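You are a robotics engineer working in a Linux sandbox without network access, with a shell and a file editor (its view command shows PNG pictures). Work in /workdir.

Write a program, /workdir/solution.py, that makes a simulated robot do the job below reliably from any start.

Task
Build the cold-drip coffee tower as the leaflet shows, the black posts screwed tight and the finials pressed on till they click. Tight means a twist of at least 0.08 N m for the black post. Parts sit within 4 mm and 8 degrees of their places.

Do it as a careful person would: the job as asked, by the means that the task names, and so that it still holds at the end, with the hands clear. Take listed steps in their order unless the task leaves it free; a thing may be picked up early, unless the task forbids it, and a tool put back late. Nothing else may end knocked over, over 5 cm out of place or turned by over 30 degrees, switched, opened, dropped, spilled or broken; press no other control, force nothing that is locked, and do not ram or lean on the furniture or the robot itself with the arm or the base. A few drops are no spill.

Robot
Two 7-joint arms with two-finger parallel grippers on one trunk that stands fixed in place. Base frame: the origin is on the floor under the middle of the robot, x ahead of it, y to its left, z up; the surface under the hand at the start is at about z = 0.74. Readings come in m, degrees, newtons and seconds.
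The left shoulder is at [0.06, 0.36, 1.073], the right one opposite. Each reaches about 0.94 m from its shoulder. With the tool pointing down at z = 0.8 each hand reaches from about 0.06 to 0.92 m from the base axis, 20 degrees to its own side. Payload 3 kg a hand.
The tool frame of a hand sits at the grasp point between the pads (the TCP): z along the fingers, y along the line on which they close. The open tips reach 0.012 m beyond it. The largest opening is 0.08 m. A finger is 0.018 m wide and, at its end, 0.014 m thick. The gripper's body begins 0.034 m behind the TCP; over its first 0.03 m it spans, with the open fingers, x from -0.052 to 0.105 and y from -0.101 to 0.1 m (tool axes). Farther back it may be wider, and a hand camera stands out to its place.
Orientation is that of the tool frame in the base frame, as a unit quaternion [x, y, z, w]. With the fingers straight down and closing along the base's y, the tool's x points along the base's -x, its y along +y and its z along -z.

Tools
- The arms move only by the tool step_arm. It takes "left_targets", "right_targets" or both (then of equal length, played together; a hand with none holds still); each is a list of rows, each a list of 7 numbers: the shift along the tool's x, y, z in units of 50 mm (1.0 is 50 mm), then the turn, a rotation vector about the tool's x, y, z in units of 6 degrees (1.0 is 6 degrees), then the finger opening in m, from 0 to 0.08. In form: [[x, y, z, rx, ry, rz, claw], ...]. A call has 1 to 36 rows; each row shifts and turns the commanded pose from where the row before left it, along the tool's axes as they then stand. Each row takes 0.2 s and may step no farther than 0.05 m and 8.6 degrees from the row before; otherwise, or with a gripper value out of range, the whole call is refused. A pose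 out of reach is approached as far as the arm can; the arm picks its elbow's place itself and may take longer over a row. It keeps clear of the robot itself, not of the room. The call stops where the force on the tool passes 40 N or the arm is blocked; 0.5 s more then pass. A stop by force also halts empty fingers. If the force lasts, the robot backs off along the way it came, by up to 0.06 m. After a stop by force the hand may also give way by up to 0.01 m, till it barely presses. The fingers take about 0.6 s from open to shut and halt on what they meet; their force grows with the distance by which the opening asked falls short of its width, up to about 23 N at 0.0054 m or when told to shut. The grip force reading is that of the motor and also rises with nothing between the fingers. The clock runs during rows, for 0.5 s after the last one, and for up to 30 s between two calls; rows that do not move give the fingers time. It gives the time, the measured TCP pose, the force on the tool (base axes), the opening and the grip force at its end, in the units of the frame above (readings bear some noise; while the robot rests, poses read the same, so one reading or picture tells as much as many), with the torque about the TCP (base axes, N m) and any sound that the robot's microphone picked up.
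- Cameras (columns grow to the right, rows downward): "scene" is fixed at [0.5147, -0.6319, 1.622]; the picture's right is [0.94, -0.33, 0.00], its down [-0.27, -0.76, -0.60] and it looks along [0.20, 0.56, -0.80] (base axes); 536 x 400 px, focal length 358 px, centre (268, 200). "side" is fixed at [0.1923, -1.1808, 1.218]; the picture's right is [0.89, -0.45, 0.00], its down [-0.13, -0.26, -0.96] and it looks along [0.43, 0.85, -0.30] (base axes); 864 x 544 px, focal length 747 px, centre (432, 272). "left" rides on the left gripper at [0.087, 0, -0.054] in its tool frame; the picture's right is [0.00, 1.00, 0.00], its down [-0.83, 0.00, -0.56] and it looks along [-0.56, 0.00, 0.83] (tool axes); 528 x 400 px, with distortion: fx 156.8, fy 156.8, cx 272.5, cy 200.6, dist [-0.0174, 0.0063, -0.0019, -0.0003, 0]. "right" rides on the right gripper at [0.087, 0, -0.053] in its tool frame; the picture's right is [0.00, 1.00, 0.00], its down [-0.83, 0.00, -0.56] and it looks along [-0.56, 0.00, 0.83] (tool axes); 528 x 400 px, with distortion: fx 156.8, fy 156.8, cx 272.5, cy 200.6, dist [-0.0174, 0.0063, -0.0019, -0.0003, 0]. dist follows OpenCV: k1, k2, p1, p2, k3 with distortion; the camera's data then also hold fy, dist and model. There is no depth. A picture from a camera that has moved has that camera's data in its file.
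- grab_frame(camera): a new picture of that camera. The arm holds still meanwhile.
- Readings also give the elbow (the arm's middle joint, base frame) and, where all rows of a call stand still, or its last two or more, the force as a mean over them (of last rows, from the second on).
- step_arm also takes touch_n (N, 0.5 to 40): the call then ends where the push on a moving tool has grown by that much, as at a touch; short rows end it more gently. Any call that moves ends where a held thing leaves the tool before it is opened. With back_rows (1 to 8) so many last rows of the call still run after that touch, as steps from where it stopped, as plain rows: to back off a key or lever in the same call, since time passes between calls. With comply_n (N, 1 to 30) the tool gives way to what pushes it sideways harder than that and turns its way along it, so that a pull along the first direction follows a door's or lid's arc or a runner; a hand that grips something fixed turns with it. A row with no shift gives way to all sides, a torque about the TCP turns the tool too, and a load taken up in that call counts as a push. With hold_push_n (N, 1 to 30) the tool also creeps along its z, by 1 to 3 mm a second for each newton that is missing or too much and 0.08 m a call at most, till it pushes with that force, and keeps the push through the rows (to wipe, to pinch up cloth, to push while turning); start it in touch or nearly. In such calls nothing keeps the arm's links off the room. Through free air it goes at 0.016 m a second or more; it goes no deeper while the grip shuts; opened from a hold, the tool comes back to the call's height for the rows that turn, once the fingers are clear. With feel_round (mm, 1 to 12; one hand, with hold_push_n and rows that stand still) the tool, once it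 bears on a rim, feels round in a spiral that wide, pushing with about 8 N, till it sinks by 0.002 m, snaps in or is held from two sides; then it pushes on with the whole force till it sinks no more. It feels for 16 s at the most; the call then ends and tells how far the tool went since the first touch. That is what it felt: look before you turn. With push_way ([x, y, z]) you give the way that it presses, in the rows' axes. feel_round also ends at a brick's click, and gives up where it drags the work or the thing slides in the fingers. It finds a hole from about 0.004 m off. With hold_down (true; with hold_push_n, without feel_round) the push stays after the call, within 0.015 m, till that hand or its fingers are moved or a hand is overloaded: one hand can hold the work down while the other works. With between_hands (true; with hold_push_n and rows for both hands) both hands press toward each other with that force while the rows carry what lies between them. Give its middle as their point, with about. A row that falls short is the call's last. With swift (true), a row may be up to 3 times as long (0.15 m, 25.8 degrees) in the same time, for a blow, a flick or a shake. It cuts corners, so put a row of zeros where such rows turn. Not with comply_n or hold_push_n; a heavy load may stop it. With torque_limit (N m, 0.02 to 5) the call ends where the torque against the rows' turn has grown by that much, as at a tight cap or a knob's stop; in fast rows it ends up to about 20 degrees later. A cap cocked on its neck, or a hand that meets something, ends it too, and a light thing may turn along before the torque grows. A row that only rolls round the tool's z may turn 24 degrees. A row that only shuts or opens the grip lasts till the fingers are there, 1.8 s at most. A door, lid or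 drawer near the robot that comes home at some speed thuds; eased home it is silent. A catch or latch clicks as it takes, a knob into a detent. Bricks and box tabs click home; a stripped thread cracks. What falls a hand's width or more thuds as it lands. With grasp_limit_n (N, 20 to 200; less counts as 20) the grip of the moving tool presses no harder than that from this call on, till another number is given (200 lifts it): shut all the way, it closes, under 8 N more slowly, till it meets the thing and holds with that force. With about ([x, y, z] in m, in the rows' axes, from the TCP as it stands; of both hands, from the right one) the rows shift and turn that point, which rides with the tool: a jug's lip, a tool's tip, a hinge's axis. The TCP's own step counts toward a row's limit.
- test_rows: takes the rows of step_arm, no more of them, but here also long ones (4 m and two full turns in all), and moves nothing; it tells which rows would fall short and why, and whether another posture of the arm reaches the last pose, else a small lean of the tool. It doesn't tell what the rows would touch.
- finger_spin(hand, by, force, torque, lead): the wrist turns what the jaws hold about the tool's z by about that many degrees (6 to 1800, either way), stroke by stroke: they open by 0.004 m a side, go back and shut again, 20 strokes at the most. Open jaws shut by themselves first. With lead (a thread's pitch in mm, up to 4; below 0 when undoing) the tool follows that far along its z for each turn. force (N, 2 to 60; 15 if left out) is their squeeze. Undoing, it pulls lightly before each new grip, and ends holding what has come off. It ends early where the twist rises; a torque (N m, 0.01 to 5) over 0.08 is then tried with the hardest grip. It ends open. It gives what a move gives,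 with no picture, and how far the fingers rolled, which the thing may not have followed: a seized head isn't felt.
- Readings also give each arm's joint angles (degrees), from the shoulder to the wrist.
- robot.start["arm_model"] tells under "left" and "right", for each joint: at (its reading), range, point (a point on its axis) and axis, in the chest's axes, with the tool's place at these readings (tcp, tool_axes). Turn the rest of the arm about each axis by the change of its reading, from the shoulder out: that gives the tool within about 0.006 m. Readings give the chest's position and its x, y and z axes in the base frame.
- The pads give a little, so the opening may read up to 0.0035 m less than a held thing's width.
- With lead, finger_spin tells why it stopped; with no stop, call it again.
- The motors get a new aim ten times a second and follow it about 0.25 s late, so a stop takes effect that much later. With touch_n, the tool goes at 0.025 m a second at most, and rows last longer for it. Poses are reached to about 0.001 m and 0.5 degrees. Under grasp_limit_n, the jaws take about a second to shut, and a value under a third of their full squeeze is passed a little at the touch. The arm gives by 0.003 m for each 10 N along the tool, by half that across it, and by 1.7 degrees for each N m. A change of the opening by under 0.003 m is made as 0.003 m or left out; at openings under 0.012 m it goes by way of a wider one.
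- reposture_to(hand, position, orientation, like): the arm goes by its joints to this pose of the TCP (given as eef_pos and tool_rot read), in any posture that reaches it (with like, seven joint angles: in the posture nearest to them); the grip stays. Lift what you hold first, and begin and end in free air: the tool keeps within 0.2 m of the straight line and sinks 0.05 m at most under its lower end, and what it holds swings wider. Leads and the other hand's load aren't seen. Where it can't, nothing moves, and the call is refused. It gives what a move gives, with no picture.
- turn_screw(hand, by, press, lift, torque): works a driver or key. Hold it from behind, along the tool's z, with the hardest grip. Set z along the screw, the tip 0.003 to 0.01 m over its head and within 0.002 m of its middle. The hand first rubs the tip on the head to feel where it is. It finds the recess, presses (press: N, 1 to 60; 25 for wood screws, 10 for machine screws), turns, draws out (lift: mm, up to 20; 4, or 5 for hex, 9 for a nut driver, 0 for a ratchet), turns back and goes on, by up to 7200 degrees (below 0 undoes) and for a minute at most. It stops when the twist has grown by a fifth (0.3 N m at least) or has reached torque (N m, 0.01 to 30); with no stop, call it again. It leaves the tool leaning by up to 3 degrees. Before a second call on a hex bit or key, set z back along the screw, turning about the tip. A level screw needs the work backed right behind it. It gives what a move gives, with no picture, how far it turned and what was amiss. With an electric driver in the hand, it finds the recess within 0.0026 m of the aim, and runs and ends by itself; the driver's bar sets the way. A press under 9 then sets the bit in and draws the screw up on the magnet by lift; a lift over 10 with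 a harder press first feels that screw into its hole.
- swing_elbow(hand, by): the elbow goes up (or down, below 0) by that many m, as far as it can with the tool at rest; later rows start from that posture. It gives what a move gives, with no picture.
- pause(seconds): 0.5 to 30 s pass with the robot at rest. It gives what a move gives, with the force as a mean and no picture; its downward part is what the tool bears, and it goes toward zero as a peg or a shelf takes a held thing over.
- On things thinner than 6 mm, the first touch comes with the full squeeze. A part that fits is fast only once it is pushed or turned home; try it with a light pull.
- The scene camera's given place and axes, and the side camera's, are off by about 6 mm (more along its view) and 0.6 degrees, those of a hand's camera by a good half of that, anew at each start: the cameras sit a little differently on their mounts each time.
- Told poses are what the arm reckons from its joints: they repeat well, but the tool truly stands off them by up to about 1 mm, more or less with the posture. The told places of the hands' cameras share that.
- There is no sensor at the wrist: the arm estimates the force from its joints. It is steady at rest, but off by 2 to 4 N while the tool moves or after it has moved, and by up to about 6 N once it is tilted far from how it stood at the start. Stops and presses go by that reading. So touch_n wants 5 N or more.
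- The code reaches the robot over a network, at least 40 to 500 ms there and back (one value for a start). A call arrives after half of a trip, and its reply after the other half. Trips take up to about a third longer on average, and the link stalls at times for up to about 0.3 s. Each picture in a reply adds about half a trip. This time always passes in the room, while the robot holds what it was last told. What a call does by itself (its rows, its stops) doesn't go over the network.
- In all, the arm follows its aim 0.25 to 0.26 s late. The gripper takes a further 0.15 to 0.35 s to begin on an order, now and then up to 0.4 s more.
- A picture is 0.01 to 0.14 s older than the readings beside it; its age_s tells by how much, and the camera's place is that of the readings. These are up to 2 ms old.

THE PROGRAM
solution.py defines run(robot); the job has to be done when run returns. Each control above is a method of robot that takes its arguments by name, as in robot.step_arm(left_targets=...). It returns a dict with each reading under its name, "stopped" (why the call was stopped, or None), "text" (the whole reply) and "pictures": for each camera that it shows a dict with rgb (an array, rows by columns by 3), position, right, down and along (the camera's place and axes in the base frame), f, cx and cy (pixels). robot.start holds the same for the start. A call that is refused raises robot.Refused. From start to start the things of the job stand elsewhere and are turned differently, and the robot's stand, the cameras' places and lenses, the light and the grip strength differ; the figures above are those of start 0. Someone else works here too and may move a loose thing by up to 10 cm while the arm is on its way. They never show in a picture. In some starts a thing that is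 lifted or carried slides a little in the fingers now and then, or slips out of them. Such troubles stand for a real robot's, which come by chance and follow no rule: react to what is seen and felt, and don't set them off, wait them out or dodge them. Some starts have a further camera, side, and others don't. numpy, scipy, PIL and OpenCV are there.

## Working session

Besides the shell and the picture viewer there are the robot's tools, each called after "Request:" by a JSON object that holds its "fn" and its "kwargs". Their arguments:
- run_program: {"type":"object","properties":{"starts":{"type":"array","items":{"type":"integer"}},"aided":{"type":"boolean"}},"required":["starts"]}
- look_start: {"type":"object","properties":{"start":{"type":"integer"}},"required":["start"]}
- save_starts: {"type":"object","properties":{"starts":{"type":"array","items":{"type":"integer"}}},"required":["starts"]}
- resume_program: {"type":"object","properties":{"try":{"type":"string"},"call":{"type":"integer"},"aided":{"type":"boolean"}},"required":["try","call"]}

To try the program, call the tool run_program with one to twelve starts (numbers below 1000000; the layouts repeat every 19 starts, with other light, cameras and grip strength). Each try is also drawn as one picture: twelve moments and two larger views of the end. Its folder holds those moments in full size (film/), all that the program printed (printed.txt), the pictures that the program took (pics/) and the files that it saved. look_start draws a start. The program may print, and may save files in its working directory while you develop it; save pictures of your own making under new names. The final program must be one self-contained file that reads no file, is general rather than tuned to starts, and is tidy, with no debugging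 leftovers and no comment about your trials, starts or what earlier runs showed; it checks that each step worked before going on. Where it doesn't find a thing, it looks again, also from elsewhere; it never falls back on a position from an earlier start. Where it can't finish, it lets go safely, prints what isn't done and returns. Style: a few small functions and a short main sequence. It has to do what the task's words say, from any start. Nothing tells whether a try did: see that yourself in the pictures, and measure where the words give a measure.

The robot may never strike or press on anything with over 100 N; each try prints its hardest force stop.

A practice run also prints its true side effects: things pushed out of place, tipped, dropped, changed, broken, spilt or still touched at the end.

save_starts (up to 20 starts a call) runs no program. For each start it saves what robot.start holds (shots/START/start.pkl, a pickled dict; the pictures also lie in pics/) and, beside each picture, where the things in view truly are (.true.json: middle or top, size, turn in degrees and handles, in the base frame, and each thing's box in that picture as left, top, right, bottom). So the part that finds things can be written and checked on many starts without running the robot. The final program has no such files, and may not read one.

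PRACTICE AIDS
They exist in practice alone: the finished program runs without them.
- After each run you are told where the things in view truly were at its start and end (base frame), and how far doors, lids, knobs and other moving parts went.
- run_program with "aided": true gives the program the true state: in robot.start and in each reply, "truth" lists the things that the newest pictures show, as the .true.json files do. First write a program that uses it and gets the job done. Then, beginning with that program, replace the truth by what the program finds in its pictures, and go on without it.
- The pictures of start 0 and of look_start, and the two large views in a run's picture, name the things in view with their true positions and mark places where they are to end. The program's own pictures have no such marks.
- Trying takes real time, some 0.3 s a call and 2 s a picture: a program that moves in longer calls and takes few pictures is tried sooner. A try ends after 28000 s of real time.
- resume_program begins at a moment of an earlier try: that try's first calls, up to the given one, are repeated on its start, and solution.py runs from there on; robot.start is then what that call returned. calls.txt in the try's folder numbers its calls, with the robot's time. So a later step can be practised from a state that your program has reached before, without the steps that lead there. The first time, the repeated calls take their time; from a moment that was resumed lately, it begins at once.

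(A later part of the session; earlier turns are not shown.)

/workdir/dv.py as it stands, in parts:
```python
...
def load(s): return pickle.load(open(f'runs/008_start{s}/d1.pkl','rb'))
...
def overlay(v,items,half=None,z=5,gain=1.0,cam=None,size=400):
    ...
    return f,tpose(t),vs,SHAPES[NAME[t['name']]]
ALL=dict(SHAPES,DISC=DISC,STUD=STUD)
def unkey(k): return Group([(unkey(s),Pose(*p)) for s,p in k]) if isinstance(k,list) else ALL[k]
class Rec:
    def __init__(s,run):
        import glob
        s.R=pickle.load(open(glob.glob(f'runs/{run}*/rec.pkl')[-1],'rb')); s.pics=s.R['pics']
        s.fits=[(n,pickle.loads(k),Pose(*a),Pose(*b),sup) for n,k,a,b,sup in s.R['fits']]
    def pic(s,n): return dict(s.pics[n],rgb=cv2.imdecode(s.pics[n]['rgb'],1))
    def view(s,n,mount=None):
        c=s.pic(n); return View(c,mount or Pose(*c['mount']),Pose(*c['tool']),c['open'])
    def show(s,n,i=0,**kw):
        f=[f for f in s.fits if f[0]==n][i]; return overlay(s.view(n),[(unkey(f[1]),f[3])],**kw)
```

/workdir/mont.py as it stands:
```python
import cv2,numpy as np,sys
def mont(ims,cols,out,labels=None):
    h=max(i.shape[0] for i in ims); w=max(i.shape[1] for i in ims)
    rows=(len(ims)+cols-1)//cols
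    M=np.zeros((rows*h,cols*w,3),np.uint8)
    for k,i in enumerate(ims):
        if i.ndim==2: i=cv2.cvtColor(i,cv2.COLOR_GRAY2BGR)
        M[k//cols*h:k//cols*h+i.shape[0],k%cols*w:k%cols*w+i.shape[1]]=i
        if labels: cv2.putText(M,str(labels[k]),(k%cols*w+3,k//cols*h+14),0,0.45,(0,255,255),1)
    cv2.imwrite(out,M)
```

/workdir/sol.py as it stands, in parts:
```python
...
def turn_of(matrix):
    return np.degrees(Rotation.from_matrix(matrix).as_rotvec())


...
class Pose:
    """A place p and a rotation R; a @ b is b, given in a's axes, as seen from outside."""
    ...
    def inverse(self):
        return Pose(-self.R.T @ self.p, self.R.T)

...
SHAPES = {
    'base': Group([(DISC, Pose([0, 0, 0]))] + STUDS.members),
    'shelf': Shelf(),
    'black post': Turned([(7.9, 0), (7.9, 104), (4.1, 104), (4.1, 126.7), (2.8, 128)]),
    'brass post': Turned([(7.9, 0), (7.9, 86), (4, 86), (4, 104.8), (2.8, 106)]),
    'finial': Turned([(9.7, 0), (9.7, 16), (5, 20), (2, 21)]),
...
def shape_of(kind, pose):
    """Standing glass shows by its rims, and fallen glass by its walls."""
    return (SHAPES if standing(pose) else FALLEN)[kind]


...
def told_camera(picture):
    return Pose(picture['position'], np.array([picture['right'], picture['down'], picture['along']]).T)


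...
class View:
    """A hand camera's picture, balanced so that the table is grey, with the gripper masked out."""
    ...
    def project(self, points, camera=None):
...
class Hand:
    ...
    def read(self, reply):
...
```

```bash
cd /workdir; ls -la runs/013_start*/ | grep -v '^total' | head -70; for d in runs/013_*; do echo $d; grep -v '^   #' $d/log.txt | grep -v '^[ #=]' | cut -c1-200; done; free -m; dmesg 2>/dev/null | tail -3
```

```text
runs/013_start57/:
drwxr-xr-x  4 agent agent     4096 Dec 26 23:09 .
drwxr-xr-x 64 agent agent     4096 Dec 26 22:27 ..
-rw-r--r--  1 agent agent     7904 Jan  1  1970 calls.txt
drwxr-xr-x  2 agent agent     4096 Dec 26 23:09 film
-rw-r--r--  1 agent agent  1332764 Jan  1  1970 film.png
-rw-r--r--  1 agent agent    20722 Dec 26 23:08 log.txt
drwxr-xr-x  2 agent agent    12288 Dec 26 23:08 pics
-rw-r--r--  1 agent agent        0 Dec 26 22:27 printed.txt
-rw-r--r--  1 agent agent 30649884 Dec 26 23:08 rec.pkl
-rw-r--r--  1 agent agent    85333 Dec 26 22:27 solution.py

runs/013_start58/:
drwxr-xr-x  4 agent agent  4096 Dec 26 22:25 .
drwxr-xr-x 64 agent agent  4096 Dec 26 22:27 ..
drwxr-xr-x  2 agent agent  4096 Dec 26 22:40 .link
-rw-r--r--  1 agent agent  2509 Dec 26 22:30 log.txt
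drwxr-xr-x  2 agent agent  4096 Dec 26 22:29 pics
-rw-r--r--  1 agent agent     0 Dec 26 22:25 printed.txt
-rw-r--r--  1 agent agent 85333 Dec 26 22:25 solution.py

runs/013_start59/:
drwxr-xr-x  4 agent agent     4096 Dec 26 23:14 .
drwxr-xr-x 64 agent agent     4096 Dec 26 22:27 ..
-rw-r--r--  1 agent agent     8741 Jan  1  1970 calls.txt
drwxr-xr-x  2 agent agent     4096 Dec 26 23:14 film
-rw-r--r--  1 agent agent  1257249 Jan  1  1970 film.png
-rw-r--r--  1 agent agent    23775 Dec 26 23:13 log.txt
drwxr-xr-x  2 agent agent    12288 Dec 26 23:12 pics
-rw-r--r--  1 agent agent        0 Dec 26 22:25 printed.txt
-rw-r--r--  1 agent agent 32239333 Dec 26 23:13 rec.pkl
-rw-r--r--  1 agent agent    85333 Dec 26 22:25 solution.py

runs/013_start61/:
drwxr-xr-x  4 agent agent     4096 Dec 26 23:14 .
drwxr-xr-x 64 agent agent     4096 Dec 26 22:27 ..
-rw-r--r--  1 agent agent     8431 Jan  1  1970 calls.txt
drwxr-xr-x  2 agent agent     4096 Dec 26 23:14 film
-rw-r--r--  1 agent agent  1380643 Jan  1  1970 film.png
-rw-r--r--  1 agent agent    21469 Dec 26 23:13 log.txt
drwxr-xr-x  2 agent agent    12288 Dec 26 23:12 pics
-rw-r--r--  1 agent agent        0 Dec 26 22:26 printed.txt
-rw-r--r--  1 agent agent 28043781 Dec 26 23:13 rec.pkl
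-rw-r--r--  1 agent agent    85333 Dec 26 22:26 solution.py

runs/013_start62/:
drwxr-xr-x  4 agent agent  4096 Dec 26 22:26 .
drwxr-xr-x 64 agent agent  4096 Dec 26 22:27 ..
drwxr-xr-x  2 agent agent  4096 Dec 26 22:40 .link
-rw-r--r--  1 agent agent  1797 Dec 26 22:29 log.txt
drwxr-xr-x  2 agent agent  4096 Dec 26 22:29 pics
-rw-r--r--  1 agent agent     0 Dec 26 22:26 printed.txt
-rw-r--r--  1 agent agent 85333 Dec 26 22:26 solution.py

runs/013_start63/:
drwxr-xr-x  4 agent agent  4096 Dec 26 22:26 .
drwxr-xr-x 64 agent agent  4096 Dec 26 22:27 ..
drwxr-xr-x  2 agent agent  4096 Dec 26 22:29 .link
-rw-r--r--  1 agent agent  1763 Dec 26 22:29 log.txt
drwxr-xr-x  2 agent agent  4096 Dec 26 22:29 pics
-rw-r--r--  1 agent agent     0 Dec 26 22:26 printed.txt
-rw-r--r--  1 agent agent 85333 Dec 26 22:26 solution.py

runs/013_start64/:
drwxr-xr-x  4 agent agent     4096 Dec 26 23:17 .
drwxr-xr-x 64 agent agent     4096 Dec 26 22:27 ..
-rw-r--r--  1 agent agent     9982 Jan  1  1970 calls.txt
drwxr-xr-x  2 agent agent     4096 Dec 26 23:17 film
-rw-r--r--  1 agent agent  1310518 Jan  1  1970 film.png
-rw-r--r--  1 agent agent    24629 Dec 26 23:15 log.txt
runs/013_start57
Trying again: the finial is not where it was.
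Trying again: the finial is not in its place.
Trying again: the finial has not come between the fingers.
Stopped: there is no way to move the finial. Not done: finial, flask, lid, needle
wall 2459 sim 989 calls 373
runs/013_start58
runs/013_start59
Trying again: the right arm does not get to [ 0.7 -0.1  1. ].
wall 2825 sim 1114 calls 410
runs/013_start61
Trying again: the shelf is not where it was.
wall 2783 sim 1131 calls 395
runs/013_start62
runs/013_start63
runs/013_start64
Trying again: the cup is not where it was.
Trying again: the finial is not in its place.
Trying again: the finial does not go into its place.
Trying again: the finial is not in its place.
Stopped: there is no way to move the finial. Not done: finial, finial, flask, lid, needle
wall 2920 sim 1205 calls 464
runs/013_start66
wall 2672 sim 1082 calls 356
runs/013_start67
Stopped: the finial does not click. Not done: finial, finial, finial, flask, lid, needle
wall 2285 sim 909 calls 314
runs/013_start68
Trying again: the finial is not where it was.
Trying again: the finial is not in its place.
Stopped: there is no way to move the finial. Not done: finial, flask, lid, needle
wall 2577 sim 1062 calls 390
runs/013_start73
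runs/013_start75
               total        used        free      shared  buff/cache   available
Mem:            3984         356        3490          13         363        3628
Swap:              0           0           0
```

```bash
cd /workdir && for s in 57 67 68; do echo == $s; grep -v '^   #' runs/013_start$s/log.txt | awk '/plan finial/{f=1} f' | cut -c1-190 | head -42; done
```

```text
== 57
===== #249 751s plan finial cost 0.00 right take [ 783.  -219.2  756. ] yaw 10 pitch 0 put [671.9  78.9 987. ] yaw 36 pitch 0
#252 760s take finial pic 71 sup 0.90 moved [2.4 1.1 0. ] [0. 0. 0.] err [2.4 2.9 0. ] tilt 0
#256 765s gripped finial pic 72 sup 0.64 moved [2.7 2.5 0. ] [0. 0. 0.] err [5.1 3.4 0. ] tilt 0
#259 773s held finial pic 73 sup 0.48 moved [ 0.3 -0.3 -0.1] [-0. -0.  0.] err [ 2.8  5.6 -0.4] tilt 0
#259 773s tower base pic 73 sup 0.64 moved [0.1 4.6 0. ] [ 0.   0.  -0.4] err [0.6 2.2 0. ] tilt 0 yaw -1.0
#261 776s down finial f [ 0.9 -0.5 -0.8] open 18.4 height 8.8
#263 779s held finial pic 74 sup 0.81 moved [ 0.1 -0.3 -0.4] [-0.  0. -0.] miderr [ 4.1  5.  -0.7] lean 0 true 18
#263 779s tower base pic 74 sup 0.67 moved [0.  0.1 0. ] [0.  0.  0.1] err [0.6 2.3 0. ] tilt 0 yaw -0.9
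#265 783s down finial f [0.5 0.3 2.1] open 18.4 height 2.7
#269 787s tower base pic 75 sup 0.67 moved [-0.1 -0.5  0. ] [0.  0.  0.1] err [0.5 1.8 0. ] tilt 0 yaw -0.7
#269 787s check finial pic 75 sup 0.68 moved [ 1.7  2.5 -0.1] [0. 0. 0.] miderr [ 3.9  5.7 -3.6] lean 0 true 17
#272 795s pressed snap f [ 0.5 -1.4 17. ] open 0.0 height -1.5
===== #273 796s plan finial cost 0.66 right take [ 702.3 -481.5  756. ] yaw 20 pitch 0 put [665.  -27.4 987. ] yaw 26 pitch 0
#275 802s take finial pic 76 sup 0.91 moved [-0.6  2.9  0. ] [0. 0. 0.] 
#279 807s gripped finial pic 77 sup 0.56 moved [0.4 1.  0. ] [0. 0. 0.] 
#283 818s held finial pic 78 sup 0.72 moved [-0.1  0.   1.2] [-0.  0. -0.] 
#283 818s tower base pic 78 sup 0.71 moved [1.7 1.1 0. ] [0.  0.  0.3] err [2.2 2.9 0. ] tilt 0 yaw -0.4
#285 822s down finial f [0.7 0.8 0.4] open 18.4 height 2.0
#289 826s tower base pic 79 sup 0.74 moved [0.1 0.3 0. ] [0. 0. 0.] err [2.3 3.2 0. ] tilt 0 yaw -0.4
#289 826s check finial pic 79 sup 0.88 moved [0.5 0.2 0.1] [ 0.  0. -0.] 
#292 835s pressed snap f [-0.3 -0.9 19.4] open 0.0 height -1.2
===== #293 836s plan finial cost 0.95 right take [ 628.7 -320.4  756. ] yaw 0 pitch 7 put [766.2  23.5 987. ] yaw 157 pitch 7
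#295 839s take finial pic 80 sup 0.08 moved [  9.9 -11.7   0. ] [0. 0. 0.] 
Trying again: the finial is not where it was.
#301 850s guess finial pic 83 sup 0.92 moved [0. 0. 0.] [0. 0. 0.] 
#305 858s found finial pic 85 sup 0.86 moved [0.4 0.3 0.4] [ 0.7 -0.3 -0. ] 
===== #305 858s plan finial cost 0.95 right take [ 629.1 -386.2  756.8] yaw 0 pitch 7 put [766.2  23.5 987. ] yaw 157 pitch 7
#307 860s take finial pic 86 sup 0.85 moved [ 0.2 -0.1  0. ] [ 0. -0.  0.] 
#311 865s gripped finial pic 87 sup 0.52 moved [1.7 3.1 0. ] [ 0.  0. -0.] 
#315 876s held finial pic 88 sup 0.41 moved [-0.1 -0.2  0.6] [ 0. -0.  0.] 
#315 876s tower base pic 88 sup 0.70 moved [-2.3 -0.2  0. ] [ 0.   0.  -0.2] err [-0.  3.  0.] tilt 0 yaw -0.6
#317 879s down finial f [ 1.2 -1.1  0.7] open 18.6 height 10.6
#319 882s held finial pic 89 sup 0.43 moved [-0.2 -0.5 -0.9] [0. 0. 0.] 
#319 882s tower base pic 89 sup 0.73 moved [ 0.2 -0.1  0. ] [ 0.   0.  -0.1] err [0.2 2.9 0. ] tilt 0 yaw -0.7
#321 885s down finial f [ 0.8  0.3 -0.4] open 18.6 height 9.6
#323 887s held finial pic 90 sup 0.51 moved [-0.1  0.  -2.7] [-0. -0.  0.] 
#323 887s tower base pic 90 sup 0.74 moved [-0.  -0.1  0. ] [0. 0. 0.] err [0.1 2.8 0. ] tilt 0 yaw -0.7
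#325 892s down finial f [ 0.6 -1.4  1.1] open 18.6 height 6.9
#327 895s held finial pic 91 sup 0.39 moved [ 0. -0. -6.] [0. 0. 0.] 
#327 895s tower base pic 91 sup 0.71 moved [-0.   0.2  0. ] [0. 0. 0.] err [0.1 2.9 0. ] tilt 0 yaw -0.6
#329 899s down finial f [ 1.1 -0.2  0.3] open 18.6 height 0.9
#333 903s tower base pic 92 sup 0.74 moved [0.5 0.2 0. ] [ 0.   0.  -0.1] err [0.6 3.2 0. ] tilt 0 yaw -0.7
== 67
===== #272 825s plan finial cost 0.87 right take [ 537.7 -321.9  756. ] yaw 0 pitch 7 put [755.1  19.5 987. ] yaw -73 pitch 7
#275 834s take finial pic 75 sup 0.86 moved [1.1 0.9 0. ] [0. 0. 0.] 
#279 840s gripped finial pic 76 sup 0.56 moved [ 2.6 -0.1  0. ] [0. 0. 0.] 
#282 850s held finial pic 77 sup 0.41 moved [ 0.1  0.  -3. ] [ 0.  0. -0.] 
#282 850s tower base pic 77 sup 0.59 moved [ 2.6 -0.5  0. ] [0.  0.  0.6] err [ 2.2 -1.6 -0. ] tilt 0 yaw 0.4
#284 854s down finial f [-0.2 -1.4  1.3] open 18.8 height 6.4
#286 856s held finial pic 78 sup 0.42 moved [0.1 0.  0.4] [0. 0. 0.] 
#286 856s tower base pic 78 sup 0.61 moved [ 0.2 -0.4 -0. ] [ 0.   0.  -0.1] err [ 2.4 -1.9 -0. ] tilt 0 yaw 0.2
#288 860s down finial f [ 0.2  0.9 -0.9] open 18.8 height 6.6
#290 862s held finial pic 79 sup 0.41 moved [ 0.  0. -0.] [ 0.  0. -0.] 
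#290 862s tower base pic 79 sup 0.61 moved [0.2 0.1 0. ] [ 0.   0.  -0.2] err [ 2.5 -1.8 -0. ] tilt 0 yaw 0.0
#292 866s down finial f [-0.6 -0.6  0.9] open 18.8 height 6.8
#294 868s held finial pic 80 sup 0.41 moved [-0.  -0.   0.3] [-0.  0. -0.] 
#294 868s tower base pic 80 sup 0.60 moved [-0.5 -0.1  0. ] [0.  0.  0.3] err [ 2. -2. -0.] tilt 0 yaw 0.4
#296 873s down finial f [-0.2 -0.6  4.3] open 18.8 height -1.3
#300 877s tower base pic 81 sup 0.65 moved [0.2 0.2 0. ] [0. 0. 0.] err [ 2.2 -1.8 -0. ] tilt 0 yaw 0.4
#300 877s check finial pic 81 sup 0.80 moved [ 1.2 -1.1  0.1] [ 0.  0. -0.] 
#303 886s pressed  f [ 0.3 -1.1 16. ] open 0.0 height -0.3
#307 894s pressed  f [-0.5 -1.7 14.1] open 0.0 height -0.5
#311 901s pressed  f [ 0.4 -2.5 15.2] open 0.0 height -0.4
Stopped: the finial does not click. Not done: finial, finial, finial, flask, lid, needle
wall 2285 sim 909 calls 314
== 68
===== #308 903s plan finial cost 0.00 right take [ 609.6 -353.7  756. ] yaw 0 pitch 0 put [716.2 -61.6 987. ] yaw 28 pitch 0
#311 913s take finial pic 88 sup 0.74 moved [ 3.2 -0.2  0. ] [0. 0. 0.] 
#315 918s gripped finial pic 89 sup 0.69 moved [ 0.5 -0.7  0. ] [0. 0. 0.] 
#319 928s held finial pic 90 sup 0.38 moved [-0.2  0.4  1.2] [ 0. -0.  0.] 
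#319 928s tower base pic 90 sup 0.48 moved [-2.7  1.4  0. ] [ 0.   0.  -0.2] err [-0.9  1.1 -0. ] tilt 0 yaw -0.4
#321 932s down finial f [-0.7 -1.2  0.8] open 19.0 height 2.1
#325 936s tower base pic 91 sup 0.51 moved [-0.1 -0.2  0. ] [ 0.   0.  -0.1] err [-1.  1. -0.] tilt 0 yaw -0.5
#325 936s check finial pic 91 sup 0.72 moved [-0.3 -0.2  3. ] [0. 0. 0.] 
#328 944s pressed snap f [-0.2 -2.5 16.9] open 0.0 height -1.1
===== #329 945s plan finial cost 0.00 right take [ 694.2 -332.9  756. ] yaw 0 pitch 0 put [611.1 -18.2 987. ] yaw 27 pitch 0
#331 948s take finial pic 92 sup 0.88 moved [-1.3 -1.   0. ] [ 0.  0. -0.] err [0.8 1.  0. ] tilt 0
#335 954s gripped finial pic 93 sup 0.57 moved [ 0.3 -1.5  0. ] [ 0.  0. -0.] err [ 1.1 -1.5  0. ] tilt 0
#338 963s held finial pic 94 sup 0.29 moved [-0.   0.   0.9] [0. 0. 0.] err [ 1.1 -0.9  1.5] tilt 0
#338 963s tower base pic 94 sup 0.57 moved [ 0.5 -0.9  0. ] [ 0.   0.  -0.4] err [-0.5  0.1 -0. ] tilt 0 yaw -1.0
#340 968s down finial f [-0.1 -1.2  0.9] open 18.7 height 0.8
#344 972s tower base pic 95 sup 0.58 moved [-0.3  0.   0. ] [0.  0.  0.6] err [-0.8  0.1 -0. ] tilt 0 yaw -0.4
#344 972s check finial pic 95 sup 0.73 moved [2.2 1.6 0.1] [ 0.  0. -0.] err [ 1.3  2.4 -0.9] tilt 0
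#347 980s pressed snap f [-0.5 -1.9 18.1] open 0.0 height -1.2
===== #348 980s plan finial cost 0.18 right take [ 721.2 -429.7  756. ] yaw 20 pitch 0 put [ 625.8 -129.1  987. ] yaw 18 pitch 0
#350 985s take finial pic 96 sup 0.93 moved [1.7 1.3 0. ] [0. 0. 0.] 
#354 990s gripped finial pic 97 sup 0.63 moved [2.9 2.4 0. ] [0. 0. 0.] 
#357 998s held finial pic 98 sup 0.48 moved [ 0.  -0.1 -0.2] [ 0. -0. -0.] 
#357 998s tower base pic 98 sup 0.61 moved [1.  0.7 0. ] [0.  0.  0.1] err [ 0.2  0.8 -0. ] tilt 0 yaw -0.2
#359 1002s down finial f [ 0.  -0.7  0. ] open 19.0 height 9.1
#361 1004s held finial pic 99 sup 0.46 moved [-0.   0.2 -0.3] [0. 0. 0.] 
#361 1004s tower base pic 99 sup 0.62 moved [-0.3  0.5  0. ] [ 0.   0.  -0.1] err [-0.2  1.2 -0. ] tilt 0 yaw -0.3
#363 1008s down finial f [-0.3 -1.8 -0.3] open 19.0 height 9.0
#365 1010s held finial pic 100 sup 0.48 moved [ -0.2   0.6 -10.8] [ 0.  0. -0.] 
#365 1010s tower base pic 100 sup 0.60 moved [ 0.4 -0.1  0. ] [0.  0.  0.3] err [ 0.2  1.1 -0. ] tilt 0 yaw -0.1
#367 1014s down finial f [-0.7 -0.9  4.3] open 19.0 height -2.1
#371 1019s tower base pic 101 sup 0.62 moved [-0.1 -0.1  0. ] [ 0.   0.  -0.1] err [ 0.1  1.  -0. ] tilt 0 yaw -0.2
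#371 1019s check finial pic 101 sup 0.31 moved [-2.5 -2.5 -0.1] [ 0.  0. -0.] 
#375 1026s tower base pic 103 sup 0.65 moved [-0.8  0.4  0. ] [ 0.   0.  -0.8] err [-0.7  1.3 -0. ] tilt 0 yaw -1.0
#375 1026s check finial pic 103 sup 0.34 moved [-0.5 -3.6 -0.2] [ 0.  0. -0.] 
Trying again: the finial is not in its place.
#385 1043s guess finial pic 108 sup 0.46 moved [0. 0. 0.] [0. 0. 0.] 
#389 1054s found finial pic 110 sup 0.47 moved [-13.8   2.8  22.6] [ 31.5  85.9 -31.4] lean 90
===== #389 1054s plan finial cost inf None
===== #389 1054s aside finial cost 100.53 right take [ 600.3 -125.   769.1] yaw -40 pitch 49 put [ 679.2 -265.9  756.6] yaw 60 pitch 17
Stopped: there is no way to move the finial. Not done: finial, flask, lid, needle
wall 2577 sim 1062 calls 390
```

```bash
cd /workdir && python - <<'EOF'
s=open('dv.py').read()
s=s[:s.index('ALL=dict(SHAPES')]+'''class Rec:
    def __init__(s,run):
        import glob
        s.R=pickle.load(open(glob.glob(f'runs/{run}*/rec.pkl')[-1],'rb')); s.pics=s.R['pics']
        s.fits=[(f[0],f[1],f[2],Pose(*f[3]),Pose(*f[4]),f[5]) for f in s.R['fits'] if len(f)==6]
    def pic(s,n): return dict(s.pics[n],rgb=cv2.imdecode(s.pics[n]['rgb'],1))
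    def view(s,n,mount=None):
        c=s.pic(n); return View(c,mount or Pose(*c['mount']),Pose(*c['tool']),c['open'])
    def show(s,n,tag=None,which=4,**kw):
        f=[f for f in s.fits if f[0]==n and tag in(None,f[1])][0]
        im=overlay(s.view(n),[(shape_of(f[2],f[which]),f[which])],**kw)
        cv2.putText(im,'%d %s %.2f'%(n,f[1],f[5]),(4,16),0,.55,(255,255,0),2); return im
def sheet(ims,name,cols=5):
    ims=list(ims); ims+=[ims[0]*0]*(-len(ims)%cols)
    cv2.imwrite(f'pics/{name}.png',np.vstack([np.hstack(ims[i:i+cols]) for i in range(0,len(ims),cols)]))
'''
open('dv.py','w').write(s)
EOF
cat > t17.py <<'EOF'
from dv import *
ims=[]
for run,ns in (('013_start57',(71,72,73)),('013_start57',(86,87,88)),('013_start67',(75,76,77)),('013_start68',(96,97,98))):
    R=Rec(run); ims+=[R.show(ns[0],half=40,size=330),R.show(ns[1],which=3,half=40,size=330),R.show(ns[1],half=40,size=330),R.show(ns[2],half=40,size=330),R.show(ns[2]+1,half=40,size=330)]
sheet(ims,'a')
EOF
python t17.py
```

```text
(no output)
```

View /workdir/pics/a.png

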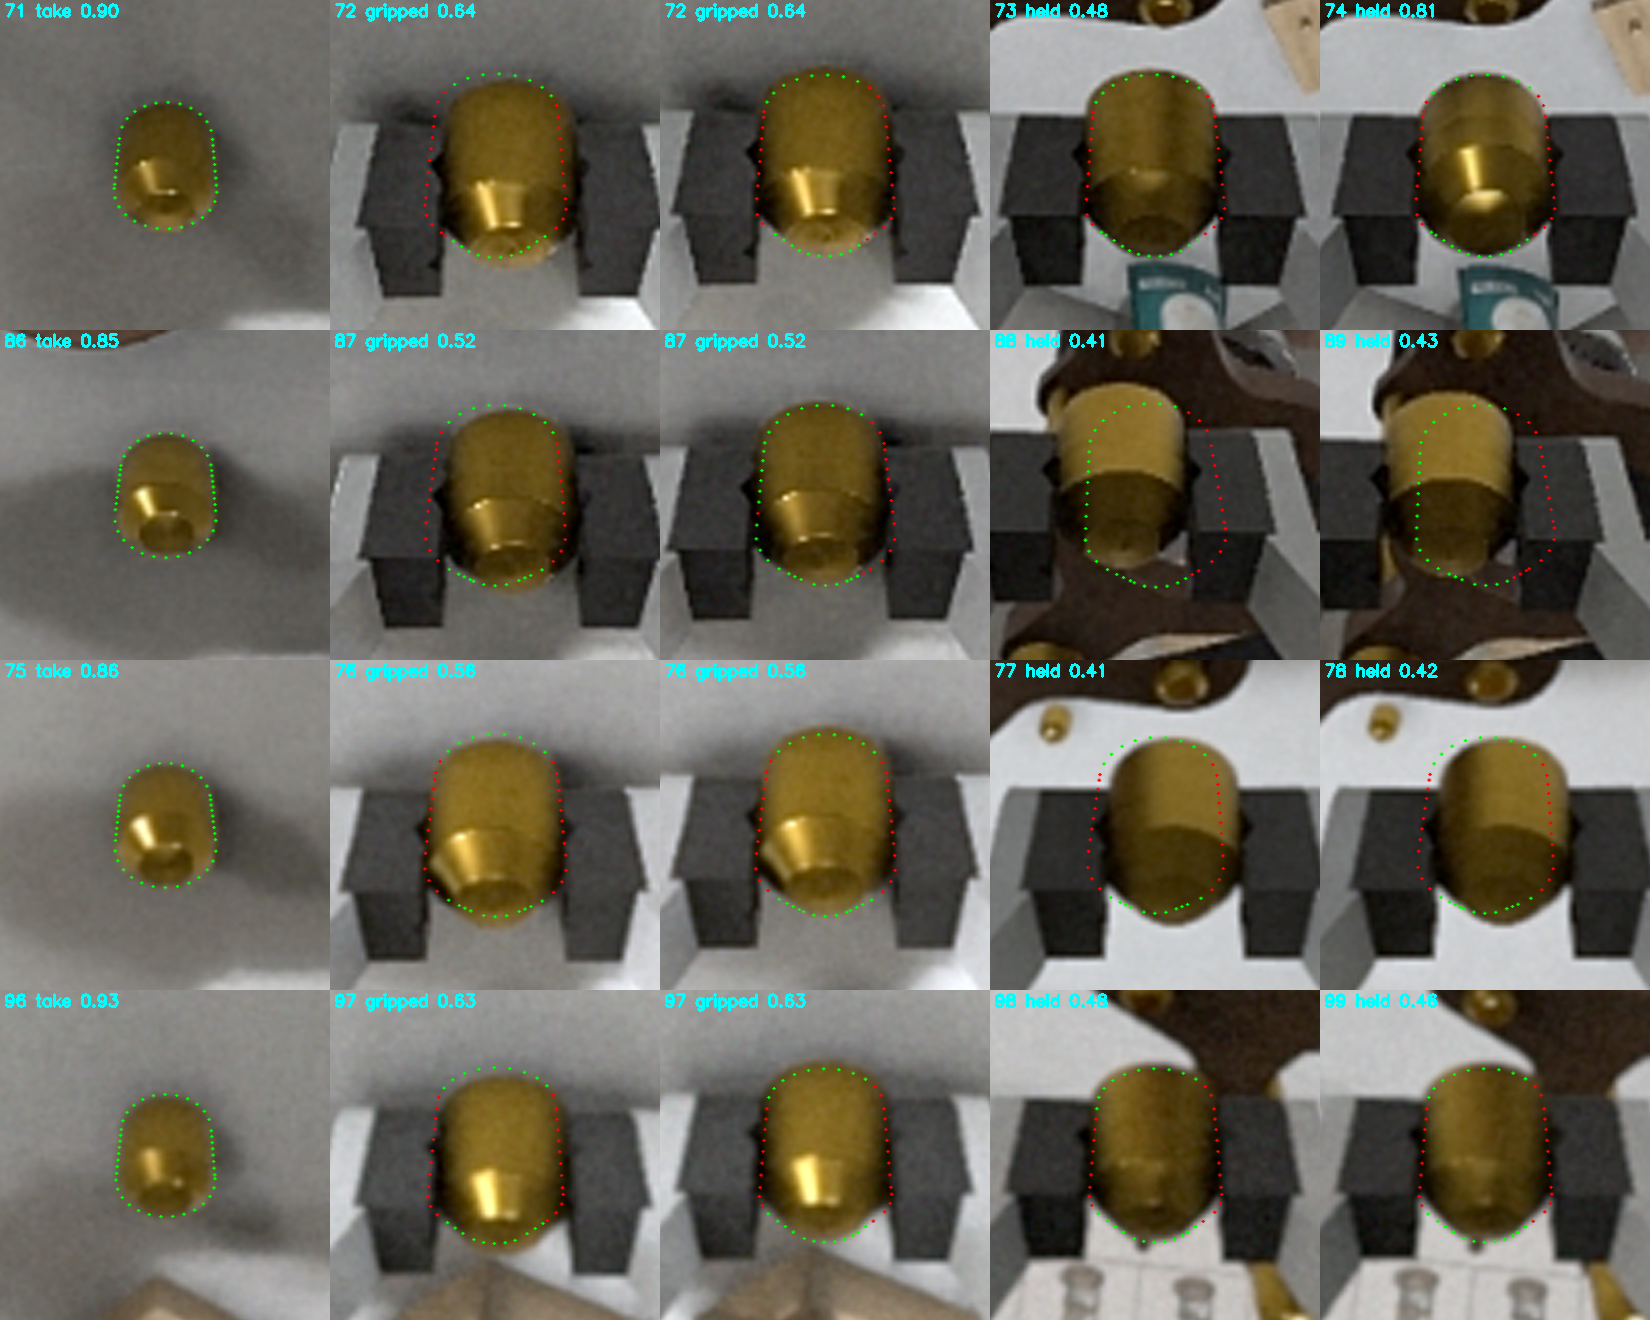

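```bash
cd /workdir && cat > t18.py <<'EOF'
from dv import *
for run,ns in (('013_start57',(71,72,73,74,86,87,88,89)),('013_start67',(75,76,77,78))):
    R=Rec(run); print(run,R.pics[ns[0]]['mount'][0]*1e3,turn_of(R.pics[ns[0]]['mount'][1]))
    for n in ns:
        c=R.pics[n]; T=Pose(*c['tool']); rel=T.inverse()@told_camera(c); f=[f for f in R.fits if f[0]==n][0]
        print(n,f[1],rel.p*1e3,turn_of(rel.R),'part in tool',(T.inverse()@f[3]).p*1e3,(T.inverse()@f[4]).p*1e3,'px',R.view(n).project(f[4].p),c.get('age_s'))
EOF
python t18.py; grep -h "calib\|survey" runs/013*/log.txt | cut -c1-220
```

```text
013_start57 [-0.73  0.41  4.52] [-0.29  0.09  0.02]
71 take [ 85.09   1.16 -53.63] [-26.71 -26.98  87.09] part in tool [ 0.27 -1.18 56.1 ] [-2.27 -0.53 56.1 ] px [271.63 211.38] 0.042
72 gripped [ 85.25   1.48 -54.06] [-26.74 -27.01  87.11] part in tool [-0.22 -0.38 16.2 ] [-3.33  1.63 16.19] px [274.11 249.85] 0.036
73 held [ 84.66   0.41 -54.16] [-26.69 -26.81  87.19] part in tool [-3.33  1.63 16.19] [-3.36  1.18 16.33] px [274.91 249.51] 0.05
74 held [ 84.49   0.54 -53.73] [-26.56 -26.81  87.14] part in tool [-3.36  1.18 16.33] [-3.3   0.89 16.75] px [274.38 249.52] 0.055
86 take [ 85.49   1.39 -54.06] [-26.79 -27.02  87.08] part in tool [-6.8  -0.72 55.2 ] [-7.   -0.82 55.18] px [271.   216.07] 0.055
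87 gripped [ 85.45   1.78 -54.42] [-26.73 -26.93  87.19] part in tool [-1.65 -0.26 16.34] [-3.33  2.8  16.16] px [275.43 249.8 ] 0.044
88 held [ 86.75  -2.06 -53.13] [-26.77 -26.77  87.14] part in tool [-3.33  2.8  16.16] [-3.28  3.05 15.53] px [281.26 253.63] 0.052
89 held [ 86.96  -1.79 -53.81] [-26.71 -26.78  87.18] part in tool [-3.28  3.05 15.53] [-3.35  3.55 16.43] px [281.63 252.01] 0.03
013_start67 [ 0.6  -0.06  4.36] [-0.02 -0.2  -0.16]
75 take [ 84.36  -1.04 -54.43] [-26.86 -26.83  86.98] part in tool [-7.21 -0.6  55.13] [-8.26  0.33 55.  ] px [273.75 217.5 ] 0.019
76 gripped [ 84.78  -0.72 -54.17] [-26.88 -26.95  86.98] part in tool [-1.33  0.03 16.06] [-3.95 -0.09 15.73] px [272.96 251.67] 0.038
77 held [ 85.14   1.83 -53.9 ] [-26.83 -26.72  87.08] part in tool [-3.95 -0.09 15.73] [-4.31  0.02 18.72] px [269.19 249.58] 0.022
78 held [ 85.46   1.83 -54.03] [-26.94 -26.92  86.95] part in tool [-4.31  0.02 18.72] [-4.27  0.08 18.28] px [269.29 249.58] 0.044
#23 37s calib base pic 10 sup 0.84 moved [-2.1  0.9  0. ] [ 0.  0. -0.] err [1.2 3.1 0. ] tilt 0 yaw -0.6
#44 72s calib shelf pic 19 sup 0.87 moved [-5.9 -0.3  0. ] [0.  0.  0.2] err [ 0.5 -1.9  0. ] tilt 0 yaw 0.3
#44 72s survey  [ 488. -670.  566.] [(array([-2.5,  0.7,  8. ]), array([-0. , -0.1,  0. ])), (array([-0.7,  0.4,  4.5]), array([-0.3,  0.1,  0. ]))]
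#23 37s calib base pic 10 sup 0.81 moved [ 1.3 -4.7 -0. ] [0.  0.  0.1] err [-1.2  0.9 -0. ] tilt 0 yaw 0.4
#44 72s calib shelf pic 19 sup 0.88 moved [-5.7  2.1 -0. ] [ 0.   0.  -0.1] err [ 1.2 -0.  -0. ] tilt 0 yaw -0.3
#44 72s survey  [ 486. -714.  514.] [(array([-4.9,  0.6, -1.7]), array([-0.2, -0.2,  0.1])), (array([-2.4,  0.7, -0.8]), array([-0.1, -0.1,  0. ]))]
#23 39s calib base pic 10 sup 0.81 moved [-0.9  2.2 -0. ] [0.  0.  0.5] err [ 0.7  0.4 -0. ] tilt 0 yaw 0.4
#42 75s calib shelf pic 19 sup 0.79 moved [ 0.9  0.3 -0. ] [0. 0. 0.] err [-0.6 -1.4 -0. ] tilt 0 yaw -0.5
#42 75s survey  [ 488. -620.  562.] [(array([ 0.9, -0.1, -1. ]), array([-0.2, -0. , -0.1])), (array([-0.9,  1.5, -0.4]), array([-0.2,  0.1,  0.2]))]
#23 40s calib base pic 10 sup 0.81 moved [-1.2 -1.8  0. ] [ 0.   0.  -0.8] err [0.8 1.8 0. ] tilt 0 yaw 0.5
#43 77s calib shelf pic 19 sup 0.83 moved [ 3.4 -4.2 -0. ] [0.  0.  0.1] err [-0.2 -0.8 -0. ] tilt 0 yaw 0.6
#43 77s survey  [ 440. -668.  548.] [(array([ 2.2,  3.2, -1.8]), array([-0.5,  0. , -0.1])), (array([ 1.1, -1.6,  2.1]), array([-0.1,  0. , -0.1]))]
#23 41s calib base pic 10 sup 0.82 moved [-7.8  1.2 -0. ] [0.  0.  0.5] err [ 1.4  0.7 -0. ] tilt 0 yaw -0.1
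#42 79s calib shelf pic 19 sup 0.82 moved [0.9 4.4 0. ] [0.  0.  0.4] err [-0.2 -0.1  0. ] tilt 0 yaw 0.1
#42 79s survey  [ 392. -720.  612.] [(array([2.5, 1. , 2.6]), array([0.1, 0.2, 0. ])), (array([ 2.5,  3.6, -2.4]), array([-0.3,  0.3,  0.1]))]
#23 36s calib base pic 10 sup 0.83 moved [-1.5  0.8  0. ] [0.  0.  0.7] err [0.6 0.7 0. ] tilt 0 yaw -0.4
#42 70s calib shelf pic 19 sup 0.84 moved [1.2 0.2 0. ] [0.  0.  0.1] err [ 0.  -1.1  0. ] tilt 0 yaw -0.0
#42 70s survey  [ 490. -720.  514.] [(array([ 1.8, -0.1,  0.3]), array([ 0. , -0. , -0.1])), (array([ 1. , -0.6,  0. ]), array([-0.3,  0.1,  0. ]))]
#23 38s calib base pic 10 sup 0.81 moved [-2.2  0.9  0. ] [0.  0.  0.1] err [-0.6 -1.4  0. ] tilt 0 yaw -0.6
#43 74s calib shelf pic 19 sup 0.86 moved [1.  1.4 0. ] [ 0.   0.  -0.2] err [-0.3  0.1  0. ] tilt 0 yaw 0.3
#43 74s survey  [ 390. -672.  554.] [(array([-1.3, -0.9, -0.9]), array([-0. ,  0.4,  0.3])), (array([ 2.1, -0.7, -0.5]), array([ 0. ,  0.1, -0. ]))]
#24 48s calib base pic 10 sup 0.84 moved [-6.1 -1.2 -0. ] [0.  0.  0.3] err [-1.6  0.8 -0. ] tilt 0 yaw 0.2
#43 90s calib shelf pic 19 sup 0.78 moved [ 1.4 -1.  -0. ] [0. 0. 0.] err [ 0.6 -0.7 -0. ] tilt 0 yaw 0.0
#43 90s survey  [ 390. -718.  -76.] [(array([ 2.8,  0.5, -1.5]), array([ 0.1, -0.1, -0.3])), (array([ 3.9,  0.3, -3.4]), array([-0.3,  0.1, -0.1]))]
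#23 39s calib base pic 10 sup 0.83 moved [-1.4 -0.9  0. ] [0.  0.  4.3] err [ 2.4 -1.2  0. ] tilt 0 yaw 0.5
#43 75s calib shelf pic 19 sup 0.88 moved [2.4 0.8 0. ] [ 0.   0.  -0.2] err [-0.9 -0.6  0. ] tilt 0 yaw -0.4
#43 75s survey  [ 490. -672.  570.] [(array([-0.2, -3.4, -0.8]), array([-0.3,  0.3,  0.3])), (array([ 0.6, -0.1,  4.4]), array([-0. , -0.2, -0.2]))]
#23 38s calib base pic 10 sup 0.84 moved [ 3.8 -0.8  0. ] [0.  0.  0.1] err [-0.6  0.1  0. ] tilt 0 yaw -0.2
#42 73s calib shelf pic 19 sup 0.85 moved [ 2.4 -2.7 -0. ] [ 0.   0.  -0.1] err [ 1.7  0.9 -0. ] tilt 0 yaw -0.1
#42 73s survey  [ 484. -720.  498.] [(array([ 2.3,  1. , -3.2]), array([-0.2,  0.2,  0.1])), (array([0.2, 0.9, 1.6]), array([-0.5, -0.3, -0.1]))]
#23 38s calib base pic 10 sup 0.79 moved [-4.  1. -0.] [ 0.   0.  -0.6] err [ 1.  -1.9 -0. ] tilt 0 yaw -0.2
#42 74s calib shelf pic 19 sup 0.84 moved [1.7 5.6 0. ] [0.  0.  0.1] err [-1.  -0.7  0. ] tilt 0 yaw -0.1
#23 42s calib base pic 10 sup 0.85 moved [ 2.2 -1.2 -0. ] [0.  0.  0.2] err [-1.7 -1.  -0. ] tilt 0 yaw 0.2
#42 80s calib shelf pic 19 sup 0.84 moved [ 4.2  3.3 -0. ] [ 0.   0.  -0.1] err [-0.9  0.6 -0. ] tilt 0 yaw 0.3
```

```bash
cd /workdir && cat > t19.py <<'EOF'
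from dv import *
for run in ('013_start57','013_start67','013_start68','013_start59','010_start58'):
  R=Rec(run)
  for side in('left','right'):
    P=[c for c in R.pics if c['side']==side and 'tool' in c]
    T=[Pose(*c['tool']) for c in P]; C=[told_camera(c) for c in P]
    A=np.vstack([np.c_[t.R,np.eye(3)[:,:2]] for t in T]); y=np.hstack([c.p-t.p for c,t in zip(C,T)])
    s=np.linalg.lstsq(A,y,rcond=None)[0]; r=(y-A@s).reshape(-1,3)
    rel=np.array([(t.inverse()@c).p for c,t in zip(C,T)])
    R0=Rotation.from_matrix([t.R.T@c.R for c,t in zip(C,T)]); m=R0.mean(); dr=np.degrees((R0*m.inv()).as_rotvec())
    print(run,side,len(P),'a,b',s*1e3,'res',r.std(0)*1e3,'max',np.abs(r).max(0)*1e3,'raw',rel.std(0)*1e3,'rot sd',dr.std(0))
    if run=='013_start57' and side=='right':
        for t,c,d in list(zip(T,C,dr))[::3]: print('   ',t.p*1e3,'%4.0f'%t.yaw,(t.inverse()@c).p*1e3,d)
EOF
python t19.py; cat start0/pics/000_right.json; python - <<'EOF'
import pickle
from dv import *
for i in range(6):
    s=pickle.load(open(f'shots/{i}/start.pkl','rb'))
    for side in('left','right'):
        T=Pose(s[side+'_eef_pos'],Rotation.from_quat(s[side+'_tool_rot']).as_matrix()); r=T.inverse()@told_camera(s['pictures'][side]); print(i,side,r.p*1e3,turn_of(r.R))
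EOF
```

```text
013_start57 left 59 a,b [ 86.53   0.   -52.6    0.48  -0.85] res [0.18 0.28 0.32] max [0.46 1.03 1.22] raw [0.53 0.71 0.32] rot sd [0.09 0.07 0.08]
013_start57 right 49 a,b [ 86.64   0.02 -53.95   1.22   1.66] res [0.24 0.21 0.26] max [1.09 0.56 0.79] raw [1.02 1.41 0.27] rot sd [0.09 0.08 0.04]
    [ 529.3 -520.3  999.9]    0 [ 85.6    1.81 -54.1 ] [ 0.06 -0.07  0.02]
    [ 529.6 -301.2 1000.4]    0 [ 85.3    1.47 -53.9 ] [ 0.01 -0.07 -0.04]
    [ 748.8  -37.3 1000.7]  -50 [ 87.37   1.96 -54.  ] [-0.04 -0.16 -0.02]
    [747.8 -37.8 910.9]  110 [ 85.57  -1.94 -54.01] [-0.06  0.15 -0.05]
    [580.7 -52.6 829.6]   30 [ 84.63   0.89 -53.97] [0.08 0.01 0.01]
    [ 854.6 -187.4  834.4]  160 [ 87.33  -1.59 -53.74] [-0.18 -0.03  0.03]
    [699.2  25.9 956.6]   66 [ 84.7   -0.65 -54.23] [-0.02  0.1   0.01]
    [711.5  32.7 983.9]   27 [ 85.07   0.58 -53.71] [-0.04  0.09  0.  ]
    [ 536.6 -214.6  758.7]   20 [ 84.94   1.17 -54.2 ] [ 0.07 -0.05 -0.07]
    [ 783.2 -218.   796.1]   10 [ 85.09   1.16 -53.63] [ 0.08 -0.08 -0.01]
    [ 680.    87.3 1008.6]   37 [ 84.49   0.54 -53.73] [0.07 0.12 0.  ]
    [ 701.5 -479.1  755.8]   20 [ 85.1    1.39 -53.79] [ 0.11 -0.05 -0.02]
    [ 629.7 -321.2  796.9]   -0 [ 85.83   1.8  -53.93] [-0.01 -0.04  0.02]
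    [ 628.9 -320.2  959.6]  134 [ 86.31  -2.12 -53.85] [-0.07  0.06 -0.03]
    [ 628.6 -386.1  796.4]   -0 [ 85.49   1.39 -54.06] [ 0.06 -0.16 -0.01]
    [ 755.1   30.2 1008.3]  157 [ 86.96  -1.79 -53.81] [-0.06  0.06  0.02]
    [ 761.9   24.8 1032.3]  157 [ 87.28  -2.08 -53.84] [-0.16  0.07 -0.11]
013_start67 left 45 a,b [ 86.52   0.05 -52.61  -0.81  -0.76] res [0.19 0.19 0.19] max [0.47 0.49 0.43] raw [0.76 0.61 0.19] rot sd [0.07 0.06 0.08]
013_start67 right 37 a,b [ 86.66   0.03 -53.97   1.97  -0.73] res [0.24 0.24 0.3 ] max [0.53 0.95 0.99] raw [1.54 1.25 0.55] rot sd [0.07 0.08 0.05]
013_start68 left 41 a,b [ 86.6   -0.06 -52.79   0.82   0.36] res [0.24 0.18 0.28] max [0.61 0.57 0.76] raw [0.61 0.41 0.28] rot sd [0.08 0.07 0.05]
013_start68 right 70 a,b [ 86.56   0.06 -53.89  -1.31   1.11] res [0.19 0.25 0.22] max [0.67 1.02 0.69] raw [1.17 0.7  0.24] rot sd [0.07 0.08 0.06]
013_start59 left 41 a,b [ 86.61  -0.04 -52.64  -0.35  -0.87] res [0.24 0.23 0.28] max [1.12 0.69 1.14] raw [0.59 0.57 0.28] rot sd [0.06 0.08 0.05]
013_start59 right 67 a,b [ 86.68  -0.02 -53.95   1.88   0.17] res [0.2  0.21 0.25] max [0.67 0.72 0.61] raw [1.25 0.95 0.35] rot sd [0.08 0.08 0.06]
010_start58 left 21 a,b [ 86.63  -0.04 -52.77   0.74   0.39] res [0.16 0.15 0.22] max [0.32 0.33 0.58] raw [0.56 0.55 0.24] rot sd [0.07 0.08 0.04]
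010_start58 right 17 a,b [ 86.55   0.15 -53.94  -1.28   0.92] res [0.13 0.14 0.14] max [0.32 0.31 0.29] raw [1.14 0.75 0.14] rot sd [0.06 0.07 0.04]
{"position": [0.4216, -0.2977, 1.0791], "right": [-0.0041, 1.0, -0.002], "down": [0.8279, 0.0045, 0.5609], "along": [0.5609, 0.0006, -0.8279], "f": 156.8, "cx": 272.5, "cy": 200.6, "fy": 156.8, "dist": [-0.0174, 0.0063, -0.0019, -0.0003, 0], "model": "radial", "age_s": 0.046}0 left [ 85.5  -0.2 -52.6] [-26.8  -26.83  87.15]
0 right [ 87.4    1.72 -53.93] [-26.79 -26.85  87.18]
1 left [ 85.8   -0.43 -52.9 ] [-26.83 -26.83  87.07]
1 right [ 86.31   1.57 -54.13] [-26.91 -26.86  87.03]
2 left [ 86.31  -1.13 -52.43] [-26.9  -26.85  87.05]
2 right [ 85.    1.5 -54.1] [-26.86 -26.81  87.1 ]
3 left [ 87.2   -0.56 -52.77] [-26.82 -26.76  87.14]
3 right [ 85.   -0.9 -54. ] [-26.87 -26.87  87.1 ]
4 left [ 87.5    0.77 -53.  ] [-26.77 -26.77  87.14]
4 right [ 86.8   -1.59 -53.9 ] [-26.75 -26.82  87.1 ]
5 left [ 87.5   0.3 -52.5] [-26.91 -26.82  87.06]
5 right [ 86.3   -1.83 -53.9 ] [-26.92 -26.89  87.16]
```

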